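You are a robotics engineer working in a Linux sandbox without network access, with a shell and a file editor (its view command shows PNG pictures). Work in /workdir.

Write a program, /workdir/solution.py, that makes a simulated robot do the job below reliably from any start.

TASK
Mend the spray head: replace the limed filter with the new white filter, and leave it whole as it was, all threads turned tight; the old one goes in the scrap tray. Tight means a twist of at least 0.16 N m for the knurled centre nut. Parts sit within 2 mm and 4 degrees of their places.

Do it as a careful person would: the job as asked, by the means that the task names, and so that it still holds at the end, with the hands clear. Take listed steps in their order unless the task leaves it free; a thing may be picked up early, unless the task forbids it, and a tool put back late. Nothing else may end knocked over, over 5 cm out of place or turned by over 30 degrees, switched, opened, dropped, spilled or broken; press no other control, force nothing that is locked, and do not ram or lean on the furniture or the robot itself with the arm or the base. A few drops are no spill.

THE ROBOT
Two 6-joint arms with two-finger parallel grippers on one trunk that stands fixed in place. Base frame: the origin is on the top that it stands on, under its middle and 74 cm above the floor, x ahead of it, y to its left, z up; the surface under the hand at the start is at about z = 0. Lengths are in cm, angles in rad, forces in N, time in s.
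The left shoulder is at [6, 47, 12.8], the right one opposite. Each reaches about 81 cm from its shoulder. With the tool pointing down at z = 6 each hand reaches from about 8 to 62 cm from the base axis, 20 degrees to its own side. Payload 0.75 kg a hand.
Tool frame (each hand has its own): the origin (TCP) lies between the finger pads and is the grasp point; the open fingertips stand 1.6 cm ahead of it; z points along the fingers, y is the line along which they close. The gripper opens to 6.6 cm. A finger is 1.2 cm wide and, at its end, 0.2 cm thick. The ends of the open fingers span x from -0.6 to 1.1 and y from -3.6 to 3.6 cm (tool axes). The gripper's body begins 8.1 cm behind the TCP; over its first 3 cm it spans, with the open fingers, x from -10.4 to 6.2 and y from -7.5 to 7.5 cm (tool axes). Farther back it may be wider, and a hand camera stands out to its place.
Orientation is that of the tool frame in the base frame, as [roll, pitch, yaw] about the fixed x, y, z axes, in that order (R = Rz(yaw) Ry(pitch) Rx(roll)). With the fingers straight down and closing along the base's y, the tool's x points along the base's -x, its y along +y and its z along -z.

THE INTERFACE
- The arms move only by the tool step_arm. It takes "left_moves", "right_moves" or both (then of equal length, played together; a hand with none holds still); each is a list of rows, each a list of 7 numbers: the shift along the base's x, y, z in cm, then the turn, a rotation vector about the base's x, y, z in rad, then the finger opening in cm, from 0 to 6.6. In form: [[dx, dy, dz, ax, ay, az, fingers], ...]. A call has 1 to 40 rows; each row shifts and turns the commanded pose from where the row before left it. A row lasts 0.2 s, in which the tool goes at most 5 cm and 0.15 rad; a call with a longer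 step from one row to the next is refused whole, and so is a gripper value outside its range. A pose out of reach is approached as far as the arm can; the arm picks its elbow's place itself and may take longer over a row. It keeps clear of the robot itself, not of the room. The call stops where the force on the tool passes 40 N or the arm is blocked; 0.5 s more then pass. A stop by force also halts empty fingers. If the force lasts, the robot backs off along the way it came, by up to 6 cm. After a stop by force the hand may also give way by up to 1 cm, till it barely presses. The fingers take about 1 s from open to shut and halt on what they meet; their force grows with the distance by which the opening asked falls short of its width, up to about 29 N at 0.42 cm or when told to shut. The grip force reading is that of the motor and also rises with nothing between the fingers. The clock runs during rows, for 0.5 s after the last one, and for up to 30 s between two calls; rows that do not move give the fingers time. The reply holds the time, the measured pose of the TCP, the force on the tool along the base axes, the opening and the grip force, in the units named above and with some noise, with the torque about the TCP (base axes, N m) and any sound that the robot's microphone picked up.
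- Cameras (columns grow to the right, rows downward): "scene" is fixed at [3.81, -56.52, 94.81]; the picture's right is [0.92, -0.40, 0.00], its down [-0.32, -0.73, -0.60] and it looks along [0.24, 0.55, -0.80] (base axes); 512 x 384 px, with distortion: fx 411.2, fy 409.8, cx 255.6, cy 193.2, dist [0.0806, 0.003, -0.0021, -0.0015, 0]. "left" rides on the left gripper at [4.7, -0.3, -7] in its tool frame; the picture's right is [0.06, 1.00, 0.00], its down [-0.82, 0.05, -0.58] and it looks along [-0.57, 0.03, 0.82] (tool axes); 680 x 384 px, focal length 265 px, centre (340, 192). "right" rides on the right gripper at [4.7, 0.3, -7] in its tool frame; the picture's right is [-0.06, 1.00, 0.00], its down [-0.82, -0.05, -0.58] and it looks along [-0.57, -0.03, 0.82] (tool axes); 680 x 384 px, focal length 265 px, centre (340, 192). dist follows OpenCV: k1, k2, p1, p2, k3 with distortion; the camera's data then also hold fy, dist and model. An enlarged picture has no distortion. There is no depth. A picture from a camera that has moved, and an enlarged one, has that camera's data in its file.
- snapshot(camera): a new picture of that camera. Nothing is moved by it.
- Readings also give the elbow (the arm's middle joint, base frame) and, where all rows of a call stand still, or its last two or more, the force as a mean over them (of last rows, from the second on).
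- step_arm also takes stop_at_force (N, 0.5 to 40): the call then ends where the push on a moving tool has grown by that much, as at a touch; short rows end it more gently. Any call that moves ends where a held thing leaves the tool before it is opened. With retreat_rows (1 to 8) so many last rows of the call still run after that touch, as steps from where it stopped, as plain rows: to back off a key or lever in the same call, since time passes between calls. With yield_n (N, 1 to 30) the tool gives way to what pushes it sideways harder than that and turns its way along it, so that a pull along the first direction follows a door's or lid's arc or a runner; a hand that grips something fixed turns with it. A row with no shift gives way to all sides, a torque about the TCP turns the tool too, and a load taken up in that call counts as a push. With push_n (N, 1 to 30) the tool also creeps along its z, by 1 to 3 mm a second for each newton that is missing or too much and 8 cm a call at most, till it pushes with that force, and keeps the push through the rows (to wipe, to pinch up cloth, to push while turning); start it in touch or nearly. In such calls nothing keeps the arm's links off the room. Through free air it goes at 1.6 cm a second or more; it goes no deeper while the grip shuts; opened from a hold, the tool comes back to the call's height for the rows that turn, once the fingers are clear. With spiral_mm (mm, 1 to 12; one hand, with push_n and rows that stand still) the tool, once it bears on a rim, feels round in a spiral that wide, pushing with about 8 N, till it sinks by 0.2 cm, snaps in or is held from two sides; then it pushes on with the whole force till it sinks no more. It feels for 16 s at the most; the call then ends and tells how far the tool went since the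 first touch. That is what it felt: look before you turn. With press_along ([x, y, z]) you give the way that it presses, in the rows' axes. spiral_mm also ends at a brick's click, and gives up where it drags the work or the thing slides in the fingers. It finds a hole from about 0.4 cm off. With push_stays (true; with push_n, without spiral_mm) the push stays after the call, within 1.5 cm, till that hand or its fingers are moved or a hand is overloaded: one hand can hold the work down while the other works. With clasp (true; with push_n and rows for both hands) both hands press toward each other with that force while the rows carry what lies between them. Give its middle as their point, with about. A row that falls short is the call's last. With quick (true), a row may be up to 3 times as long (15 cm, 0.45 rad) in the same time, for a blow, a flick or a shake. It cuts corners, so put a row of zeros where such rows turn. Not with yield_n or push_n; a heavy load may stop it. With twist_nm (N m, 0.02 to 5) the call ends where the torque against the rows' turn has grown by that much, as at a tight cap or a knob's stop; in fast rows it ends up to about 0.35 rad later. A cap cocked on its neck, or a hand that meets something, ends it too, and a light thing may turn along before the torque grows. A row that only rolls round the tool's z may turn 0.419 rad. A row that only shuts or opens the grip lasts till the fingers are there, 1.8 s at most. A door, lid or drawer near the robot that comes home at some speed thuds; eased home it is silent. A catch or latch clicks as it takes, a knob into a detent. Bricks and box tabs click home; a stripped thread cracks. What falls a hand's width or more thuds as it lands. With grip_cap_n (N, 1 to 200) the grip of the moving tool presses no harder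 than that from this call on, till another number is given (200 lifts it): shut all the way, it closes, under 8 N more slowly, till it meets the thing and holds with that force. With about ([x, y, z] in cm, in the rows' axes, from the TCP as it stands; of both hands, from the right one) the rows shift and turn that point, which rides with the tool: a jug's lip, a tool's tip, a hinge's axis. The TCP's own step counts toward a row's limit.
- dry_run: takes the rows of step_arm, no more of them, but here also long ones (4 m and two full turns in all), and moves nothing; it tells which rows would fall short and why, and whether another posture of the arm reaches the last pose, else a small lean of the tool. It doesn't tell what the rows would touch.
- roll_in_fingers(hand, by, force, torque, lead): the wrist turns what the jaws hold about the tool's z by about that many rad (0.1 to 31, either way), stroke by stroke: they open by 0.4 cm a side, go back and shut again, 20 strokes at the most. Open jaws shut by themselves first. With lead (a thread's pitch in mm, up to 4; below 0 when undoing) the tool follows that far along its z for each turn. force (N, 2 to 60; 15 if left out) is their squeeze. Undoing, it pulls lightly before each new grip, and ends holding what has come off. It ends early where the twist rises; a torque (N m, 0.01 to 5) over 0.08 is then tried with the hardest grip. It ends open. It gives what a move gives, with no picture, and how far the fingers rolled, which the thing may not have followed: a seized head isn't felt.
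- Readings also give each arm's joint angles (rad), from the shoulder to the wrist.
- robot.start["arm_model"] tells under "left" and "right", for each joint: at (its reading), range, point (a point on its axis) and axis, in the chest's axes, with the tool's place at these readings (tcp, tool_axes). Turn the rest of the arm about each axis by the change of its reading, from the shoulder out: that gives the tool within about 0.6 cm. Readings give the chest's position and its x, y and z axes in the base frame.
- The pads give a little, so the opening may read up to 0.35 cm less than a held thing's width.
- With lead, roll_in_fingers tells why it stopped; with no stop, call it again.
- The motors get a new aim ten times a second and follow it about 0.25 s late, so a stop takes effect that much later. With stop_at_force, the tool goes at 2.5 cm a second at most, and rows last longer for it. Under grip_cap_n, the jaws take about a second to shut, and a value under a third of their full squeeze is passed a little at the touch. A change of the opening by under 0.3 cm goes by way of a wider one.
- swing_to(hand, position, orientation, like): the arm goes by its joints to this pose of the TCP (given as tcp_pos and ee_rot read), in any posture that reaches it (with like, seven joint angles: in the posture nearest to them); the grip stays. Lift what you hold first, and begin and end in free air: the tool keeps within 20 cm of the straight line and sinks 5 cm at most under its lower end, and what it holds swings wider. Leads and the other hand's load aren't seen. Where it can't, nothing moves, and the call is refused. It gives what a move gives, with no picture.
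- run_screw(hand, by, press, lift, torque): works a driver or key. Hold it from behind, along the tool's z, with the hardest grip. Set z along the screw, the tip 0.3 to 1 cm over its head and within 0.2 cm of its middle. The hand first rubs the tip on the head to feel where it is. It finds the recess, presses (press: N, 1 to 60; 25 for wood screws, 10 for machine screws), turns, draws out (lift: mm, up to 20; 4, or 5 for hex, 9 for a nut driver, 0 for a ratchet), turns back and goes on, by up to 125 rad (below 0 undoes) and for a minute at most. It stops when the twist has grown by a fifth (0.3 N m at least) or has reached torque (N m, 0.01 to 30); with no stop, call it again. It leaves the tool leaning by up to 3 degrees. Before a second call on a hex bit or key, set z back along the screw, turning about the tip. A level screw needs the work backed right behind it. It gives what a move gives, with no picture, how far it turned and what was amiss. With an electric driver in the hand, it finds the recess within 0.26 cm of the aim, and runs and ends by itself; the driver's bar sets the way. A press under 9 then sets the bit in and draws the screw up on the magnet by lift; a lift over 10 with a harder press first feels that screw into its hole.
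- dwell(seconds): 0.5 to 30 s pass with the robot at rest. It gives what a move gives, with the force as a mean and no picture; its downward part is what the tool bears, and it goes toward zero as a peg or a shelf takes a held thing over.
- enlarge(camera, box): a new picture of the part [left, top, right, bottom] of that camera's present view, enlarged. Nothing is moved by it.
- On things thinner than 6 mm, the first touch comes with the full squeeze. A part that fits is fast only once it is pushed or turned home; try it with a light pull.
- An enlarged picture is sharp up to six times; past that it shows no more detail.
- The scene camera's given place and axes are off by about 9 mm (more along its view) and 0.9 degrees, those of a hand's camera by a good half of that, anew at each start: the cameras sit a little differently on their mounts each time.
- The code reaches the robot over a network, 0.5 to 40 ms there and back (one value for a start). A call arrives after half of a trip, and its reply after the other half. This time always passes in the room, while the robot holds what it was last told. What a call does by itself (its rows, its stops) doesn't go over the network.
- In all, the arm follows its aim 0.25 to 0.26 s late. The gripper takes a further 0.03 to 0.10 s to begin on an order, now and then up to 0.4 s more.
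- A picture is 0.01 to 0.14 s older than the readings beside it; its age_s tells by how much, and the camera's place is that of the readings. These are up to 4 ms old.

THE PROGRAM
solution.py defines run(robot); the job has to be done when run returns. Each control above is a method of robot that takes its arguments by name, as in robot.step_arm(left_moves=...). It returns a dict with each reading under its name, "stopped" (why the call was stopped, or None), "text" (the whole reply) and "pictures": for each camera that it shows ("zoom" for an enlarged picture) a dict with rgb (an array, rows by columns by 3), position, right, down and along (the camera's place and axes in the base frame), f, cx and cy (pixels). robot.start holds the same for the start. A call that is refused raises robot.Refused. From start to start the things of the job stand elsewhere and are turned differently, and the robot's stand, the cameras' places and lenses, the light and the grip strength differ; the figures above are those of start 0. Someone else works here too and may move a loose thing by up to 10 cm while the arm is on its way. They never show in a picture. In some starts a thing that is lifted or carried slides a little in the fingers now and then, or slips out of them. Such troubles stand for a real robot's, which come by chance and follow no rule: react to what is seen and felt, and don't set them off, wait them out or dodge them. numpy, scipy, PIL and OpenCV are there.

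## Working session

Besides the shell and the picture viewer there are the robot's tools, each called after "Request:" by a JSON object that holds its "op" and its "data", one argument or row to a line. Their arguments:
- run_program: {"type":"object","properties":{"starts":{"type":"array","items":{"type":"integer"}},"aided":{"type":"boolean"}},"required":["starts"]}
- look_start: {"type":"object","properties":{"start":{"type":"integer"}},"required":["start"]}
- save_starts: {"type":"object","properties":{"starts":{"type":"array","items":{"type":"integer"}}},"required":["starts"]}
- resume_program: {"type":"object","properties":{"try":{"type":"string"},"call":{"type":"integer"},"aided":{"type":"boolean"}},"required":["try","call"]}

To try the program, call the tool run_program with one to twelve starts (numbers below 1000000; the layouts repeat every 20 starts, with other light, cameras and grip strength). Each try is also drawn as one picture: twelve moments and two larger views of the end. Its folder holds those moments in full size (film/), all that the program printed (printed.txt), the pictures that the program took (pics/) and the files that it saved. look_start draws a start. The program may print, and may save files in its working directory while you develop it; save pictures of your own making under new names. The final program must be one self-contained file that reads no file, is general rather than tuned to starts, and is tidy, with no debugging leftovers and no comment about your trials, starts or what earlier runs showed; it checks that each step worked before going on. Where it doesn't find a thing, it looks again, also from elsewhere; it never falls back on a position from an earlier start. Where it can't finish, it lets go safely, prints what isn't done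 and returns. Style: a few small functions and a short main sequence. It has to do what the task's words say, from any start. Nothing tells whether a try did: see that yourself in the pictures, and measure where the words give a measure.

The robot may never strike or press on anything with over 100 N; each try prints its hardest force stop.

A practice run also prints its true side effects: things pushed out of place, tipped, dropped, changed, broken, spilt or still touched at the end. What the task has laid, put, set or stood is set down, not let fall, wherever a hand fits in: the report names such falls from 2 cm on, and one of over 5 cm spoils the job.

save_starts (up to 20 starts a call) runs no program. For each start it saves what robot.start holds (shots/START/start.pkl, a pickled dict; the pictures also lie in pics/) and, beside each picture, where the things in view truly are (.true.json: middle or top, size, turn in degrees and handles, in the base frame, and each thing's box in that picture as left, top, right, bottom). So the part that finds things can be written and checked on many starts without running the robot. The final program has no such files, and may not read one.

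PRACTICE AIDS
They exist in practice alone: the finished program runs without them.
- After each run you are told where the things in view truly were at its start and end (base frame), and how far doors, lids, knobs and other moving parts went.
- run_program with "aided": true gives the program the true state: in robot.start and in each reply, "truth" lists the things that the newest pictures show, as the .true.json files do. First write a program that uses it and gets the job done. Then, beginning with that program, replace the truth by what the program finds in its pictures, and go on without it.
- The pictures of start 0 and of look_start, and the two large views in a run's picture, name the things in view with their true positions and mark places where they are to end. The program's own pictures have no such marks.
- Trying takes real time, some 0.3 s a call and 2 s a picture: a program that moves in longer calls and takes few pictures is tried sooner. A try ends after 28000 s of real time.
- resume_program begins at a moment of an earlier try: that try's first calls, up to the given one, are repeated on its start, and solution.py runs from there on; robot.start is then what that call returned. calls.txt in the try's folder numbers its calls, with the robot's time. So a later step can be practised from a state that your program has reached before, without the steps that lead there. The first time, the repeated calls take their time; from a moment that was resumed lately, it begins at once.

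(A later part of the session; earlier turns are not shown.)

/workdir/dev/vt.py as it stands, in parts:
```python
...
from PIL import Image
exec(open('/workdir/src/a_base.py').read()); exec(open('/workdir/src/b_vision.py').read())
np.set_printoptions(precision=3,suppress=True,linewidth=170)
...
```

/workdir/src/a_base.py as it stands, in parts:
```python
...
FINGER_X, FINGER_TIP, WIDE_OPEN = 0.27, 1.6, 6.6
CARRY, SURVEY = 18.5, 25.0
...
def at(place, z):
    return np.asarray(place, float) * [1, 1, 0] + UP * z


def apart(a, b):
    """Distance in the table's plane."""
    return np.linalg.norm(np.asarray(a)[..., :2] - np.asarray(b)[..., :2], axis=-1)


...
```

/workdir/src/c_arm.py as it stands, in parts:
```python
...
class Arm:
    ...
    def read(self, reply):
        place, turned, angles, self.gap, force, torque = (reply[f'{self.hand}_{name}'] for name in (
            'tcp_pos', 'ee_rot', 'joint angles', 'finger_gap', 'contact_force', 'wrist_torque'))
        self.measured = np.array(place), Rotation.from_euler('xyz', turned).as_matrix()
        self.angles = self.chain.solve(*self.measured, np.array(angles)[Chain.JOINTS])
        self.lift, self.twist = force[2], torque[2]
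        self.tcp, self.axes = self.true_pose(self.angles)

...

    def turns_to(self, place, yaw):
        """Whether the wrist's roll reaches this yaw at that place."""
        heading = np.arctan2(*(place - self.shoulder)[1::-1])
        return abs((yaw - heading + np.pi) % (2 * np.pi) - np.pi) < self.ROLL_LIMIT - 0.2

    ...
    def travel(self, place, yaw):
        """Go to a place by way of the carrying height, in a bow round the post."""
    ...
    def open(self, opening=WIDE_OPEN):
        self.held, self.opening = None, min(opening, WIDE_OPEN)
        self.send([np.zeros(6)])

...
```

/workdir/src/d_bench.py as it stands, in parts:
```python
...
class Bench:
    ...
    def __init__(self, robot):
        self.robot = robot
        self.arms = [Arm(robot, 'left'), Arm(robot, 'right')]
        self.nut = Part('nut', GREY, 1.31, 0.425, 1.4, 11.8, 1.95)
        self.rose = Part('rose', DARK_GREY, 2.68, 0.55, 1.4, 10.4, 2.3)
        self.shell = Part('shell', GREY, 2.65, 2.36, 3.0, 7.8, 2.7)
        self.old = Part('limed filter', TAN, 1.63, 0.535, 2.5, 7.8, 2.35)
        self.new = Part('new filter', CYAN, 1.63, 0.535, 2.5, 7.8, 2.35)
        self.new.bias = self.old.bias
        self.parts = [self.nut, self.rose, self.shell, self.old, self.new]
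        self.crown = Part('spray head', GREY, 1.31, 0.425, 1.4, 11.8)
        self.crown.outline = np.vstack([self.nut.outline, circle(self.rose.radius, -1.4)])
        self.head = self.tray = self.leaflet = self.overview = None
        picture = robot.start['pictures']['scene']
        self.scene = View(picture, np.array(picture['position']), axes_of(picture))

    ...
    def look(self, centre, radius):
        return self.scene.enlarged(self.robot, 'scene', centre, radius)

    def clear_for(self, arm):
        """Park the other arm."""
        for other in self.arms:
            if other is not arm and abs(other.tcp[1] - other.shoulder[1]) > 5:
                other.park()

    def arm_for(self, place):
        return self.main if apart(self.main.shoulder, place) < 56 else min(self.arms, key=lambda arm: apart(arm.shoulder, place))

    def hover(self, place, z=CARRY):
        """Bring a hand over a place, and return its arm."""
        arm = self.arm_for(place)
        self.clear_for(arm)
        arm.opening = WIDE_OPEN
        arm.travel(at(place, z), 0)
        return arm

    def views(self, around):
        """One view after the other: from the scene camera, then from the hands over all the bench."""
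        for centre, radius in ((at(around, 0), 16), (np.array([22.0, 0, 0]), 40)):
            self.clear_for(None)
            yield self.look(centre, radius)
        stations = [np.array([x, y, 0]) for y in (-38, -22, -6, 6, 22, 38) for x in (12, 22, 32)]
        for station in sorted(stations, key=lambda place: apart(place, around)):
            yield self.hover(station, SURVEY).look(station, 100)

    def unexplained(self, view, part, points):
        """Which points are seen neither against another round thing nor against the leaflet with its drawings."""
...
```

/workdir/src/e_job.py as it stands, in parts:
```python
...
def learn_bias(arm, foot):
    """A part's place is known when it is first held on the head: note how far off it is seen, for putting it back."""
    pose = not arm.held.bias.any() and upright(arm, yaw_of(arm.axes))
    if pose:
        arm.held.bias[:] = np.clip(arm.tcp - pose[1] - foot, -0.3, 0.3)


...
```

```bash
cd /workdir && grep -E "TRUTH knurled|PRINT" runs/026_start10/log.txt | cut -c1-190 | head; awk '$1>=355 && $1<=375' runs/026_start10/log.txt | cut -c1-200; echo; awk '$1>=290 && $1<=330' runs/026_start15/log.txt | cut -c1-200
```

```text
 106.1 #65        TRUTH knurled centre nut [20.8, 14.0, 12.6] -> [8.7, 16.4, 17.1] tilt 0 yaw -43.0
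 119.7 #77      TRUTH knurled centre nut [8.7, 16.4, 17.1] -> [8.4, 16.5, 0.7] tilt 0 yaw -44.0
 368.5 #315     TRUTH knurled centre nut [8.4, 16.5, 0.7] -> [4.8, 20.8, 0.7] tilt 2 yaw -39.0
 368.5 #315 PRINT Trouble: the nut is not where it was.
 375.9 #323   TRUTH knurled centre nut [4.8, 20.8, 0.7] -> [2.0, 24.2, 0.7] tilt 0 yaw -34.0
 461.0 #379 PRINT Trouble: the nut is nowhere to be seen.
 549.9 #440 PRINT Trouble: the nut is nowhere to be seen.
 638.4 #503 PRINT Trouble: the nut is nowhere to be seen.
 725.8 #564 PRINT Trouble: the nut is nowhere to be seen.
 816.2 #623 PRINT Trouble: the nut is nowhere to be seen.
 355.1 #300       move left [21.22 13.68 13.66] 0.4  err [ 0.08  0.03 -0.09] rot [-0.  -0.2 -0.2] Fz 1.7 gap 5.4
 356.0 #301       move left [21.22 13.68 13.02] 0.4  err [-0.    0.02  0.09] rot [-0.2 -0.  -0.1] Fz 1.9 gap 5.4
 356.9 #302       move left [21.22 13.68 12.56] 0.4  err [ 0.    0.06 -0.03] rot [-0.2 -0.   0.1] Fz 3.0 gap 5.4
 357.9 #303       move left [21.22 13.68 12.15] 0.4  err [0.03 0.02 0.34] rot [-0.3 -0.   0.1] Fz 18.2 gap 5.4
 357.9 #303     lower left [21.22 13.68 12.15] -> True tcp [21.24 13.7  12.49] tilt [ 0.  -0.3] Fz 18.2 Tz 0.0 gap 5.4 q6 1.14
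 357.9 #304       TRUTH spray rose [20.5, 14.3, 17.2] -> [20.8, 14.0, 11.1] tilt 0 yaw -90.0
 357.9 #304       face v052_rose [0.3  0.01 0.88] share 0.92 lean [0.1 0.1] off guess [ 0.03  0.01 -0.22] err [-20.5  -13.99 -10.92] tilt 0 cpu 0.5
 357.9 #304     upright left 0.0011661908436533738 rose tilt [0. 0.] foot in tool [0.29 0.01 2.1 ] bias [-0.01 -0.   -0.18] foot [20.95 13.72 10.39] Fz 18.2
 359.3 #305   open left 6.5600000000000005 -> None tcp [21.24 13.69 12.05] tilt [-0.1 -0. ] Fz 2.8 Tz 0.01 gap 6.59 q6 1.14
 360.7 #306   move left [20.93 13.7  16.  ] 1.5  err [ 0.04  0.04 -0.29] rot [0.4 0.1 0.2] Fz -3.2 gap 6.59
 360.7 #307   face v053_rose [20.89 13.7  11.7 ] share 0.86 lean [ 0.1 -0.3] off guess [-0.03  0.   -0.1 ] err [ 0.09 -0.3  -0.1 ] tilt 0 cpu 0.7
 360.7 #307 > do_up nut
 360.7 #307   > pick left nut
 360.7 #307       best_yaw left nut [ 8.48 16.06  1.95] 4.220000000000001 (0.5, 2.8109058291299345)
 360.7 #307     plan_grip left nut (0.5, 4.220000000000001, 1.95)
 362.6 #308     move left [20.96 13.74 17.71] 0.7  err [-0.07 -0.05 -0.07] rot [-0.1  0.  -0.1] Fz -3.7 gap 6.59
 363.9 #309     move left [ 8.48 16.06 18.5 ]  err [ 0.15 -0.17 -0.04] rot [ 0.1 -0.1 -0.2] Fz 0.7 gap 6.59
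 363.9 #310     face v054_nut [ 8.42 16.07  1.48] share 0.76 lean [-0.2  2.1] off guess [-0.07  0.01  0.08] err [ 0.02 -0.43  0.08] tilt 0 cpu 0.6
 363.9 #310       best_yaw left nut [ 8.42 16.07  2.03] 4.220000000000001 (0.5, 2.8393722069742777)
 363.9 #310     plan_grip left nut (0.5, 4.220000000000001, 1.95)
 365.3 #311     move left [ 8.42 16.07 18.5 ]  err [0.01 0.04 0.1 ] rot [-0.1 -0.2  0.2] Fz 1.7 gap 6.59
 366.7 #312     move left [ 8.65 16.2  11.  ] 2.5  err [-0.07  0.04  0.37] rot [-0.6  0.1  0.3] Fz 2.5 gap 4.2
 366.7 #313     face v055_nut [ 8.36 16.08  1.51] share 0.82 lean [2.3 3.3] off guess [-0.06  0.01  0.03] err [-0.04 -0.42  0.11] tilt 0 cpu 0.6
 368.5 #314     move left [ 8.4  16.1   4.51] 2.5  err [-0.   -0.09  0.21] rot [-0.2  0.  -0. ] Fz 3.8 gap 4.2
 368.5 #315     TRUTH knurled centre nut [8.4, 16.5, 0.7] -> [4.8, 20.8, 0.7] tilt 2 yaw -39.0
 368.5 #315     face v056_nut None share None lean None off guess None err None tilt 2 cpu 0.0
 368.5 #315     ! pick the nut is not where it was
 368.5 #315   ! do_up the nut is not where it was
 368.5 #315 PRINT Trouble: the nut is not where it was.
 368.5 #315 > let_go
 369.3 #316   open left 4.720000000000001 -> None tcp [ 8.39 16.02  4.58] tilt [ 0.  -0.1] Fz 2.0 Tz 0.0 gap 4.71 q6 1.99
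 370.8 #317   move left [ 8.39 16.02  6.58] 0.7  err [-0.01  0.08 -0.41] rot [ 0.8 -0.1 -0.1] Fz -3.6 gap 4.71
 372.4 #318   move left [ 8.39 16.02 18.5 ] 2.5  err [ 0.03 -0.01 -0.09] rot [ 0.1  0.2 -0.2] Fz -2.7 gap 4.71
 373.9 #320   open right 7.1 -> None tcp [ 27.72 -47.14  27.04] tilt [ 0.5 -0.1] Fz 0.3 Tz -0.02 gap 6.6 q6 -0.01
 374.6 #321 > locate nut

 291.3 #218     move left [17.1   0.56 18.5 ] 2.5  err [ 0.07  0.18 -0.24] rot [ 0.3 -0.1 -0.1] Fz -2.9 gap 3.13
 293.9 #219   move left [15.59 14.26 18.5 ]  err [ 0.18 -0.04  0.23] rot [-0.1  0.1  0.4] Fz 1.9 gap 3.13
 293.9 #219   > slide_on left 7.8
 293.9 #220       TRUTH white filter [17.5, 0.0, 1.3] -> [15.6, 13.9, 18.0] tilt 1 yaw 42.0
 293.9 #220       face v046_new_filter [ 0.32  0.01 -0.41] share 0.86 lean [ 2.3 -0.6] off guess [ 0.05  0.01 -0.46] err [-15.28 -13.89 -19.66] tilt 1 cpu 0.5
 293.9 #220     upright left 0.007773474116207049 new filter tilt [0. 0.] foot in tool [ 0.32 -0.02  1.92] bias [-0.    0.03 -0.16] foot [15.46 14.2  16.81] Fz 1.9
 295.3 #221     move left [15.91 14.28 16.42] 2.5  err [0.04 0.04 0.39] rot [-0.2 -0.1 -0.2] Fz 3.6 gap 3.13
 296.1 #222     move left [15.91 14.28 16.42] 2.5  err [ 0.08 -0.02 -0.02] rot [-0.1 -0.1  0.1] Fz 2.7 gap 3.13
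 296.8 #223     move left [15.91 14.28 15.52] 2.5  err [ 0.06 -0.01  0.05] rot [-0.1 -0.   0.3] Fz 2.9 gap 3.13
 297.7 #224       move left [15.91 14.28 15.03] 0.4  err [ 0.07 -0.07 -0.14] rot [ 0.2 -0.  -0. ] Fz 2.9 gap 3.13
 298.8 #225       move left [15.91 14.28 14.34] 0.4  err [-0.06  0.05 -0.1 ] rot [ 0.2 -0.  -0.2] Fz 2.7 gap 3.13
 299.7 #226       move left [15.91 14.28 13.69] 0.4  err [-0.03  0.06  0.  ] rot [ 0.  -0.2 -0. ] Fz 3.3 gap 3.13
 300.7 #227       move left [15.91 14.28 13.14] 0.4  err [ 0.01 -0.05  0.06] rot [ 0.  -0.1  0.1] Fz 2.8 gap 3.13
 301.6 #228       move left [15.91 14.28 12.65] 0.4  err [ 0.   -0.02  0.06] rot [-0.1  0.2  0. ] Fz 0.7 gap 3.13
 302.6 #229       move left [15.91 14.28 12.17] 0.4  err [-0.01 -0.02 -0.03] rot [-0.3 -0.  -0.1] Fz 2.3 gap 3.13
 303.5 #230       move left [15.91 14.28 11.59] 0.4  err [-0.02 -0.05 -0.1 ] rot [ 0.  0. -0.] Fz 2.7 gap 3.13
 304.4 #231       move left [15.91 14.28 10.95] 0.4  err [ 0.01 -0.04 -0.01] rot [-0.  -0.1 -0.1] Fz 2.6 gap 3.13
 305.4 #232       move left [15.91 14.28 10.39] 0.4  err [-0.01 -0.04 -0.08] rot [-0. -0. -0.] Fz 3.5 gap 3.13
 306.3 #233       move left [15.91 14.28  9.76] 0.4  err [-0.01 -0.01  0.11] rot [-0.  -0.  -0.2] Fz 2.7 gap 3.13
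 307.3 #234       move left [15.91 14.28  9.37] 0.4  err [-0.02 -0.03  0.41] rot [-0.1 -0.   0.1] Fz 17.9 gap 3.13
 307.3 #234     lower left [15.91 14.28  9.37] -> True tcp [15.88 14.25  9.78] tilt [ 0.  -0.1] Fz 17.9 Tz -0.09 gap 3.13 q6 1.27
 307.3 #235       TRUTH white filter [15.6, 13.9, 18.0] -> [15.8, 14.0, 9.1] tilt 0 yaw 42.0
 307.3 #235       face v047_new_filter [ 0.36  0.   -0.38] share 0.82 lean [-0.2 -0.3] off guess [ 0.09  0.   -0.43] err [-15.44 -14.   -10.73] tilt 0 cpu 0.4
 307.3 #235     upright left 0.007773474116207049 new filter tilt [0. 0.] foot in tool [ 0.36 -0.03  1.95] bias [-0.    0.03 -0.16] foot [15.52 14.22  7.83] Fz 17.9
 313.3 #236   open left 4.46 -> None tcp [15.86 14.29  9.73] tilt [ 0.  -0.3] Fz 17.5 Tz -0.02 gap 3.24 q6 1.27
 314.5 #237     STOPPED stopped in row 4 (left hand): the force on the tool passed its limit at 45 N (the readings are from after the stop); the commanded pose is now the measured one
 314.5 #237     ! move the left arm was stopped on its way
 314.5 #237   ! fit the left arm was stopped on its way
 314.5 #237 PRINT Trouble: the left arm was stopped on its way.
 314.5 #237 > let_go
 315.6 #238   open left 4.96 -> None tcp [15.9  14.12 10.25] tilt [ 0.3 -0.2] Fz 3.9 Tz -0.02 gap 4.94 q6 1.27
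 317.2 #239   move left [15.9  14.12 12.25] 0.7  err [-0.01  0.07 -0.32] rot [-0.1 -0.   0.1] Fz -3.5 gap 4.94
 318.3 #240   move left [15.9  14.12 18.5 ] 2.5  err [ 0.09 -0.19 -0.22] rot [-0.3 -0.1  0.1] Fz -3.7 gap 4.94
 319.8 #242   open right 7.1 -> None tcp [ 27.65 -47.25  27.15] tilt [ 0.3 -0.4] Fz -0.8 Tz -0.03 gap 6.62 q6 -0.01
 320.6 #243 > locate new filter
 321.3 #244   move left [15.59 14.26 18.5 ]  err [-0.18  0.03 -0.26] rot [ 0.6 -0.  -0.1] Fz 1.5 gap 6.59
 322.0 #245   move left [15.59 14.26 18.5 ]  err [-0.13  0.15  0.05] rot [ 0.3  0.3 -0.1] Fz -1.7 gap 6.59
 322.0 #246   face v048_new_filter [15.54 14.24 10.59] share 0.91 lean [ 5.5 -1. ] off guess [-0.05 -0.02 -0.91] err [-0.26  0.34  0.24] tilt 0 cpu 0.5
 322.0 #246 > fit new filter
 322.0 #246   > pick left new filter
 322.0 #246       best_yaw left new filter [15.54 14.24 10.44] 4.859999999999999 (0.0, 0.5430272506947862)
 322.0 #246     plan_grip left new filter (0.0, 4.859999999999999, 2.35)
 323.4 #247     move left [15.54 14.24 18.5 ]  err [0.06 0.07 0.07] rot [-0.2 -0.   0.1] Fz -1.0 gap 6.59
 323.4 #247       best_yaw left new filter [15.54 14.24 10.44] 4.859999999999999 (0.0, 0.5430272506947862)
 323.4 #247     plan_grip left new filter (0.0, 4.859999999999999, 2.35)
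 324.5 #248     move left [15.81 14.24 13.59] 2.5  err [-0.06 -0.1   0.13] rot [ 0.2  0.  -0. ] Fz 2.7 gap 4.88
 324.5 #249     face v049_new_filter [15.57 14.23 10.26] share 0.9 lean [ 1.8 -0.2] off guess [ 0.03 -0.01 -0.33] err [-0.23  0.33 -0.09] tilt 0 cpu 0.6
 325.9 #250     move left [15.84 14.23 12.3 ] 2.5  err [-0.    0.15  0.05] rot [ 0.2  0.  -0.2] Fz 2.8 gap 4.88
 326.6 #251     move left [15.84 14.23 12.3 ] 2.5  err [ 0.12  0.06 -0.09] rot [ 0.1 -0.1  0.1] Fz -1.5 gap 4.88
 327.4 #252     move left [15.84 14.23 12.3 ] 2.5  err [ 0.    0.01 -0.08] rot [0.1 0.1 0.2] Fz -3.0 gap 4.88
 328.9 #253       move left [15.84 14.23 11.67] 0.4  err [-0.06  0.01  0.14] rot [-0.1 -0.1 -0.2] Fz 2.2 gap 4.88
 329.9 #254       move left [15.84 14.23 11.27] 0.4  err [-0.02 -0.06 -0.04] rot [ 0.  -0.1  0.1] Fz 3.5 gap 4.88
```

View /workdir/runs/026_start10/film.png

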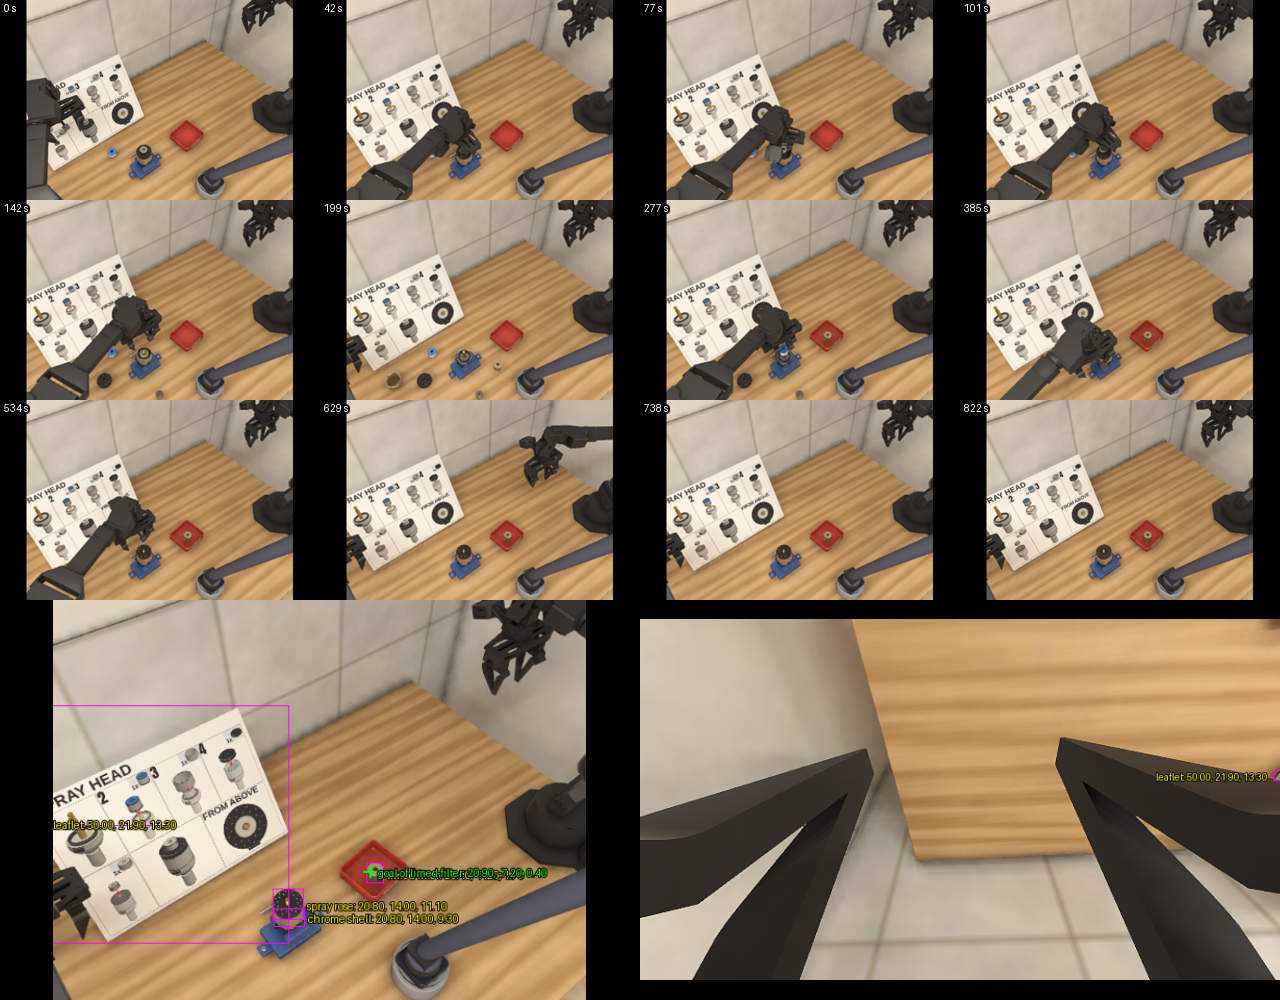

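```bash
cd /workdir && cat > dev/sub.py <<'E'
def sub(f,a,b):
    s=open(f).read(); assert s.count(a)==1,(f,a,s.count(a)); open(f,'w').write(s.replace(a,b))
A,V,C,D,J=[f'/workdir/src/{n}.py' for n in ('a_base','b_vision','c_arm','d_bench','e_job')]; H='/workdir/dev/hooks.py'
E
for s in 15 17 19 10 2 41 44 46; do echo == $s; awk '/> slide_on/{f=1} /> (set_down|pick)|open left/{f=0} f' runs/026_start$s/log.txt | grep -E "upright|feel_in" | sed -E 's/ +/ /g; s/upright left [-0-9.e]+//; s/tilt \[[^]]*\]//' | cut -c1-150; done
```

```text
== 15
 293.9 #220  new filter  foot in tool [ 0.32 -0.02 1.92] bias [-0. 0.03 -0.16] foot [15.46 14.2 16.81] Fz 1.9
 307.3 #235  new filter  foot in tool [ 0.36 -0.03 1.95] bias [-0. 0.03 -0.16] foot [15.52 14.22 7.83] Fz 17.9
 337.0 #262  new filter  foot in tool [ 0.2 -0.02 2.18] bias [-0. 0.03 -0.16] foot [15.43 14.26 16.35] Fz -3.3
 349.6 #276  new filter  foot in tool [ 0.23 -0.03 2.23] bias [-0. 0.03 -0.16] foot [15.56 14.2 7.83] Fz 18.8
 373.1 #298  shell  foot in tool [0.33 0.04 2.55] bias [ 0.07 -0.04 -0.15] foot [15.34 14.4 15.92] Fz 1.7
 386.9 #313  shell  foot in tool [0.27 0.04 2.56] bias [ 0.07 -0.04 -0.15] foot [15.64 14.25 7.81] Fz 11.5
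 408.9 #334  rose  foot in tool [0.25 0.03 2.17] bias [-0.03 -0.03 -0.14] foot [15.4 14.41 16.41] Fz -4.0
 418.8 #345  rose  foot in tool [0.25 0.03 2.18] bias [-0.03 -0.03 -0.14] foot [15.56 14.25 10.38] Fz 12.0
 442.0 #367  nut  foot in tool [-0.06 -0.05 1.81] bias [-0.06 0.07 -0.17] foot [15.52 14.51 16.71] Fz -2.1
 449.2 #375  nut  foot in tool [-0.12 -0.07 1.85] bias [-0.06 0.07 -0.17] foot [15.6 14.33 12.52] Fz 16.2
== 17
 303.2 #236  new filter  foot in tool [ 0.27 -0. 2.1 ] bias [ 0. -0. -0.24] foot [30.49 13.9 16.18] Fz 1.1
 316.3 #250  new filter  foot in tool [ 0.29 -0.01 2.15] bias [ 0. -0. -0.24] foot [31.23 14.02 7.77] Fz 13.6
 340.5 #275  shell  foot in tool [ 0.35 -0.04 2.5 ] bias [ 0.09 0.03 -0.25] foot [30.77 14.08 16.17] Fz -2.9
 352.9 #289  shell  foot in tool [ 0.27 -0.03 2.54] bias [ 0.09 0.03 -0.25] foot [31.38 14.04 7.79] Fz 15.1
 375.0 #311  rose  foot in tool [ 0.29 -0.06 2.03] bias [ 0.01 0.06 -0.24] foot [31.15 14.2 16.44] Fz -2.4
 382.8 #320  rose  foot in tool [ 0.28 -0.06 2.05] bias [ 0.01 0.06 -0.24] foot [31.28 14.04 10.43] Fz 9.7
 404.8 #341  nut  foot in tool [ 0.26 -0.06 1.47] bias [-0.1 0.07 -0.18] foot [31.57 13.74 16.89] Fz -2.5
 410.8 #348  nut  foot in tool [ 0.22 -0.07 1.54] bias [-0.1 0.07 -0.18] foot [31.21 14.12 12.44] Fz 12.6
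== 19
 218.1 #173  new filter  foot in tool [ 0.34 -0.03 1.88] bias [ 0.04 0.04 -0.26] foot [30.72 18.83 16.51] Fz 0.9
 230.5 #187  new filter  foot in tool [ 0.2 -0.03 1.92] bias [ 0.04 0.04 -0.26] foot [31.24 18.96 7.77] Fz 18.2
 255.8 #208  shell  foot in tool [ 0.34 -0.03 2.39] bias [ 0.07 0.06 -0.24] foot [30.79 19.31 16.32] Fz -3.3
 267.4 #221  shell  foot in tool [ 0.34 -0.03 2.38] bias [ 0.07 0.06 -0.24] foot [31.24 18.99 7.82] Fz 8.9
 288.7 #243  rose  foot in tool [ 0.23 -0.01 2.18] bias [-0.02 0.02 -0.15] foot [30.8 19.05 16.21] Fz -3.5
 300.4 #257  rose  foot in tool [ 0.23 -0.02 2.18] bias [-0.02 0.02 -0.15] foot [31.21 19. 10.36] Fz 15.1
 322.4 #278  nut  foot in tool [-0.06 -0.04 1.73] bias [-0.08 0.01 -0.3 ] foot [31.19 19.27 16.75] Fz -0.6
 327.1 #284  nut  foot in tool [-0.1 -0.05 1.8 ] bias [-0.08 0.01 -0.3 ] foot [31.14 18.94 12.89] Fz 11.7
 344.4 #285 feel_in left -> None tcp [31.22 18.91 14.14]  Fz 11.7 Tz -0.08 gap 2.51 q6 2.85
 344.4 #286  nut  foot in tool [-0.24 -0.05 1.62] bias [-0.08 0.01 -0.3 ] foot [31.15 19.15 12.52] Fz 11.7
== 10
 268.3 #210  new filter  foot in tool [ 0.25 -0.03 1.89] bias [ 0.02 0.04 -0.21] foot [20.84 13.88 16.61] Fz -1.8
 283.7 #227  new filter  foot in tool [ 0.27 -0.04 1.93] bias [ 0.02 0.04 -0.21] foot [20.97 13.65 7.77] Fz 18.4
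 308.0 #251  shell  foot in tool [ 0.28 -0.03 2.44] bias [-0.03 0.06 -0.22] foot [20.69 13.79 15.91] Fz -3.6
 324.4 #269  shell  foot in tool [ 0.27 -0.04 2.45] bias [-0.03 0.06 -0.22] foot [20.99 13.7 7.79] Fz 16.6
 343.9 #288  rose  foot in tool [0.29 0.02 2.1 ] bias [-0.01 -0. -0.18] foot [20.65 14.05 16.53] Fz -3.0
 357.9 #304  rose  foot in tool [0.29 0.01 2.1 ] bias [-0.01 -0. -0.18] foot [20.95 13.72 10.39] Fz 18.2
== 2
 322.7 #256  new filter  foot in tool [ 0.4 -0.1 1.92] bias [ 0.14 0.11 -0.3 ] foot [19.97 3.13 16.58] Fz 1.1
 336.0 #271  new filter  foot in tool [ 0.46 -0.1 1.92] bias [ 0.14 0.11 -0.3 ] foot [20.38 3.31 7.81] Fz 14.0
 358.0 #292  shell  foot in tool [ 0.47 -0.12 2.27] bias [ 0.21 0.15 -0.3 ] foot [19.9 3.31 16.29] Fz -3.2
 370.4 #306  shell  foot in tool [ 0.44 -0.14 2.28] bias [ 0.21 0.15 -0.3 ] foot [20.5 3.25 7.79] Fz 15.1
 390.3 #325  rose  foot in tool [0.32 0.03 2.14] bias [ 0.07 -0.02 -0.19] foot [19.85 3.45 16.37] Fz -2.5
 402.7 #340  rose  foot in tool [0.33 0.02 2.14] bias [ 0.07 -0.02 -0.19] foot [20.43 3.33 10.33] Fz 15.1
 424.3 #361  nut  foot in tool [ 0.08 -0.02 1.63] bias [-0.03 0.12 -0.27] foot [20.3 3.23 16.87] Fz -3.0
 428.3 #366  nut  foot in tool [ 0.04 -0.03 1.67] bias [-0.03 0.12 -0.27] foot [20.43 3.4 12.44] Fz 10.7
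== 41
 269.5 #207  new filter  foot in tool [ 0.3 -0.03 3.25] bias [ 0. 0.05 -0.18] foot [20.39 -0.57 15.27] Fz -3.9
 286.3 #226  new filter  foot in tool [ 0.29 -0.03 3.29] bias [ 0. 0.05 -0.18] foot [20.68 -0.52 7.79] Fz 13.5
 308.6 #248  shell  foot in tool [ 0.3 -0.01 2.45] bias [ 0.04 0.06 -0.18] foot [20.21 -0.4 15.91] Fz -3.4
 324.3 #264  shell  foot in tool [ 0.28 -0.03 2.46] bias [ 0.04 0.06 -0.18] foot [20.68 -0.67 7.8 ] Fz 12.8
 345.9 #286  rose  foot in tool [ 0.22 -0.04 2.09] bias [-0.03 0.06 -0.09] foot [20.14 -0.57 16.35] Fz -3.2
 356.4 #297  rose  foot in tool [ 0.23 -0.04 2.1 ] bias [-0.03 0.06 -0.09] foot [20.79 -0.58 10.38] Fz 14.4
 380.3 #322  nut  foot in tool [ 0.27 -0.05 1.77] bias [-0.08 0.17 -0.2 ] foot [20.49 -0.81 16.63] Fz -3.7
 386.6 #329  nut  foot in tool [ 0.23 -0.06 1.83] bias [-0.08 0.17 -0.2 ] foot [20.7 -0.56 13.01] Fz 9.0
 404.3 #330 feel_in left -> None tcp [20.61 -0.56 14.26]  Fz 2.0 Tz 0.05 gap 2.56 q6 2.87
 404.3 #331  nut  foot in tool [ 0.13 -0.07 1.72] bias [-0.08 0.17 -0.2 ] foot [20.68 -0.54 12.53] Fz 2.0
== 44
 216.2 #171  new filter  foot in tool [0.37 0.03 2.12] bias [ 0.04 -0.01 -0.14] foot [30.11 13.99 16.46] Fz -3.2
 228.6 #185  new filter  foot in tool [0.39 0.02 2.18] bias [ 0.04 -0.01 -0.14] foot [30.5 13.76 7.72] Fz 15.5
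 265.1 #224  shell  foot in tool [ 0.3 -0.05 2.47] bias [ 0.08 0.04 -0.22] foot [29.84 13.94 16.11] Fz -2.4
 279.9 #241  shell  foot in tool [ 0.28 -0.02 2.48] bias [ 0.08 0.04 -0.22] foot [30.52 13.77 7.78] Fz 15.9
 299.1 #260  rose  foot in tool [ 0.38 -0.02 2.25] bias [0.07 0.03 0. ] foot [30.11 14.01 16.32] Fz -3.0
 310.2 #273  rose  foot in tool [ 0.39 -0.03 2.25] bias [0.07 0.03 0. ] foot [30.43 13.74 10.27] Fz 13.7
 332.9 #295  nut  foot in tool [ 0.19 -0.02 2.06] bias [-0.07 0.1 -0.14] foot [30.52 13.68 16.41] Fz -2.7
 339.8 #303  nut  foot in tool [ 0.13 -0.03 2.15] bias [-0.07 0.1 -0.14] foot [30.43 13.81 12.38] Fz 15.5
== 46
 264.7 #197  new filter  foot in tool [0.13 0.02 2.14] bias [-0.02 -0.02 -0.19] foot [25.52 18.9 16.58] Fz 1.1
 277.3 #211  new filter  foot in tool [0.18 0.03 2.19] bias [-0.02 -0.02 -0.19] foot [25.78 19.06 7.77] Fz 17.1
 304.4 #239  shell  foot in tool [ 0.3 -0.01 2.53] bias [ 0.05 -0. -0.21] foot [25.48 19.25 15.76] Fz -2.1
 318.1 #254  shell  foot in tool [0.3 0.01 2.51] bias [ 0.05 -0. -0.21] foot [25.95 19.12 7.82] Fz 15.8
 338.5 #273  rose  foot in tool [ 0.28 -0.1 2.25] bias [-0.04 0.1 -0.1 ] foot [25.75 18.71 16.42] Fz 1.8
 347.8 #284  rose  foot in tool [ 0.28 -0.1 2.24] bias [-0.04 0.1 -0.1 ] foot [25.85 19.05 10.35] Fz 7.9
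 369.6 #304  nut  foot in tool [ 0.2 -0.05 1.48] bias [-0.09 0.09 -0.3 ] foot [25.86 18.86 17.12] Fz -0.1
 377.9 #313  nut  foot in tool [ 0.24 -0.05 1.45] bias [-0.09 0.09 -0.3 ] foot [25.8 19.07 12.66] Fz 17.3
```

```bash
cd /workdir && python3 - <<'E'
exec(open('dev/sub.py').read())
s=open(D).read().replace("2.5, 7.8, 2.35)","2.5, 7.8, 2.75)"); open(D,'w').write(s)
sub(J,"- foot, -0.3, 0.3)","- foot, -0.4, 0.4)")
sub(D,'''    def hover(self, place, z=CARRY):
        """Bring a hand over a place, and return its arm."""
        arm = self.arm_for(place)
        self.clear_for(arm)
        arm.opening = WIDE_OPEN
        arm.travel(at(place, z), 0)
        return arm
''','''    def hover(self, place, z=CARRY, yaw=0):
        """Bring a hand over a place, and return its arm."""
        arm = self.arm_for(place)
        self.clear_for(arm)
        arm.opening = WIDE_OPEN
        arm.travel(at(place, z), yaw)
        return arm
''')
sub(D,'''        stations = [np.array([x, y, 0]) for y in (-38, -22, -6, 6, 22, 38) for x in (12, 22, 32)]
        for station in sorted(stations, key=lambda place: apart(place, around)):
            yield self.hover(station, SURVEY).look(station, 100)
''','''        stations = [np.array([x, y, 0]) for y in (-38, -22, -6, 6, 22, 38) for x in (12, 22, 32)]
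        for station in sorted(stations, key=lambda place: apart(place, around)):
            for yaw in (0, self.arm_for(station).heading(station)):
                yield self.hover(station, SURVEY, yaw).look(station, 100)
''')
sub(C,'''    def turns_to(self, place, yaw):
        """Whether the wrist's roll reaches this yaw at that place."""
        heading = np.arctan2(*(place - self.shoulder)[1::-1])
        return abs((yaw - heading + np.pi)''','''    def heading(self, place):
        return np.arctan2(*(place - self.shoulder)[1::-1])

    def turns_to(self, place, yaw):
        """Whether the wrist's roll reaches this yaw at that place."""
        return abs((yaw - self.heading(place) + np.pi)''')
E
grep -n "locate nut" runs/026_start10/log.txt | head -2; awk '$1>=374 && $1<=400' runs/026_start10/log.txt | grep -E "face|move" | cut -c1-170; cat dev/m2.py; grep -o "^.\{0,120\}" runs/026_start10/calls.txt | sed -n 312,318p
```

```text
457: 374.6 #321 > locate nut
522: 464.8 #383 > locate nut
 375.9 #322   move left [ 8.36 16.08 18.5 ]  err [-0.2   0.07 -0.17] rot [0.2 0.1 0.4] Fz 1.5 gap 6.59
 375.9 #323   face v057_nut None share 0.53 lean None off guess None err None tilt 0 cpu 1.5
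 380.1 #324   move left [28.01 47.02 27.  ]  err [-0.26  0.02  0.25] rot [ 0.  -1.2  0. ] Fz -3.9 gap 6.59
 380.1 #325   face v058_nut None share 0.43 lean None off guess None err None tilt 0 cpu 1.4
 380.1 #326   face v059_nut None share 0.53 lean None off guess None err None tilt 0 cpu 1.4
 385.2 #327   move left [12. 22. 25.]  err [0.14 0.18 0.08] rot [-0.  -0.2 -0. ] Fz -2.9 gap 6.59
 385.2 #328   face v060_nut [29.93  9.84  1.4 ] share 0.55 lean [-0.1  0.6] off guess [7.93 9.84 0.  ] err [ 27.93 -14.36   0.  ] tilt 0 cpu 1.8
 388.8 #329   move left [29.93  9.84 18.5 ]  err [-0.16 -0.16 -0.3 ] rot [ 0.1  0.1 -0.2] Fz -2.4 gap 6.59
 388.8 #330   face v061_nut None share 0.29 lean None off guess None err None tilt 0 cpu 0.8
 391.2 #331   move left [15.21  7.6  25.  ]  err [ 0.27 -0.05 -0.49] rot [0.4 0.2 0.1] Fz -2.4 gap 6.59
 391.9 #332   move left [12.  6. 25.]  err [-0.05  0.5  -0.05] rot [ 0.2  0.1 -0.1] Fz -4.3 gap 6.59
 391.9 #333   face v062_nut [21.86 11.78  1.4 ] share 0.61 lean [0.6 0.7] off guess [-0.14 11.78 -0.  ] err [ 19.86 -12.42  -0.  ] tilt 0 cpu 1.6
 394.3 #334   move left [14.93  8.12 24.95]  err [-0.29 -0.06 -0.17] rot [0.5 0.1 0.1] Fz 3.1 gap 6.59
 395.4 #335   move left [21.86 11.78 18.5 ]  err [-0.24 -0.12  0.09] rot [-0.   0.   0.2] Fz 0.6 gap 6.59
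 395.4 #336   face v063_nut None share 0.38 lean None off guess None err None tilt 0 cpu 1.0
 398.0 #337   move left [22. 22. 25.]  err [ 0.32 -0.14 -0.01] rot [-0.2  0.1 -0.1] Fz 1.4 gap 6.59
 398.0 #338   face v064_nut [23.34 14.24  1.4 ] share 0.57 lean [0. 0.] off guess [ 1.34 14.24  0.  ] err [21.34 -9.96  0.  ] tilt 0 cpu 1.4
import sys,glob,numpy as np
from PIL import Image
fs=sys.argv[2:]; cols=int(sys.argv[1]); ims=[Image.open(f).convert('RGB') for f in fs]
ims=[i.crop((i.width//2-215,0,i.width//2+215,i.height)) for i in ims]
w=max(i.width for i in ims);h=max(i.height for i in ims)
W=Image.new('RGB',(w*cols,h*((len(ims)+cols-1)//cols)))
for k,i in enumerate(ims): W.paste(i,(k%cols*w,k//cols*h))
W.save('/workdir/pics/m.png')
312 366.7 s step_arm
313 366.7 s enlarge
314 368.5 s step_arm
315 368.5 s enlarge
316 369.3 s step_arm
317 370.8 s step_arm
318 372.4 s step_arm
```

```bash
cd /workdir && grep -l "not in the fingers" runs/*/log.txt; for f in $(grep -l "not in the fingers" runs/*/log.txt); do echo == $f; grep -B7 -A0 -m1 "not in the fingers" $f | cut -c1-210; grep -A40 -m1 "not in the fingers" $f | grep TRUTH | head -2; done; ls runs | wc -l; ls runs/026_start10 | grep -v "^v"
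```

```text
runs/022_start6/log.txt
runs/023_start12/log.txt
== runs/022_start6/log.txt
  97.8 #62    > set_down left [13. 19.  0.]
  97.8 #62      best_yaw left nut [13.   19.    1.95] 3.72 (-0.7000000000000001, 3.1334567040645513)
 103.3 #63      move left [13.  19.  18.5]  err [ 0.04 -0.01 -0.02] rot [-0.5 -0.1  0.2] Fz -0.1 gap 2.51
 103.3 #64        TRUTH knurled centre nut [25.8, 19.0, 12.5] -> [13.1, 18.7, 17.1] tilt 1 yaw -116.0
 103.3 #64        face v014_nut [13.43 18.68 17.36] share 0.79 lean [ 1.4 -3.6] off guess [ 0.6  -0.48 -0.57] err [ 0.33 -0.02 -0.44] tilt 1 cpu 0.2
 103.3 #64      in_hand left (array([-0.4 ,  0.07,  2.52]), array([-0.07, -0.04, -1.  ]))
 104.8 #65        SOUND heard: thud
 104.8 #65        ! move the nut is not in the fingers
 111.8 #72    TRUTH knurled centre nut [13.1, 18.7, 17.1] -> [10.8, 19.4, 0.7] tilt 0 yaw -118.0
== runs/023_start12/log.txt
 103.8 #67    > set_down left [10.  17.5  0. ]
 103.8 #67      best_yaw left nut [10.   17.5   1.95] 3.62 (0.0, 3.794519697931112)
 107.7 #68      move left [10.  17.5 18.5]  err [ 0.   -0.14  0.36] rot [-0.4  0.   0.4] Fz 2.5 gap 2.52
 107.7 #69        TRUTH knurled centre nut [20.8, 9.0, 12.5] -> [11.1, 17.9, 17.2] tilt 1 yaw -75.0
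 107.7 #69        face v014_nut [-0.04 -0.    0.84] share 0.92 lean [-1.3 -1.1] off guess [-0.31 -0.    0.09] err [-11.14 -17.9  -17.06] tilt 1 cpu 0.6
 107.7 #69      upright left 0.0 tilt [0. 0.] foot in tool [-0.04 -0.    2.24]
 109.9 #70      move left [ 9.96 17.5   9.24] 2.5  err [-0.06 -0.02  0.28] rot [-0.3  0.1 -0.3] Fz 2.3 gap 2.52
 111.0 #71        ! move the nut is not in the fingers
 118.6 #79    TRUTH knurled centre nut [11.1, 17.9, 17.2] -> [10.1, 17.8, 0.7] tilt 0 yaw -74.0
 133.3 #92        TRUTH spray rose [20.8, 9.0, 11.1] -> [28.5, 20.7, 17.2] tilt 0 yaw -90.0
57
J.pk
calls.txt
film
film.png
log.txt
pics
printed.txt
solution.py
```

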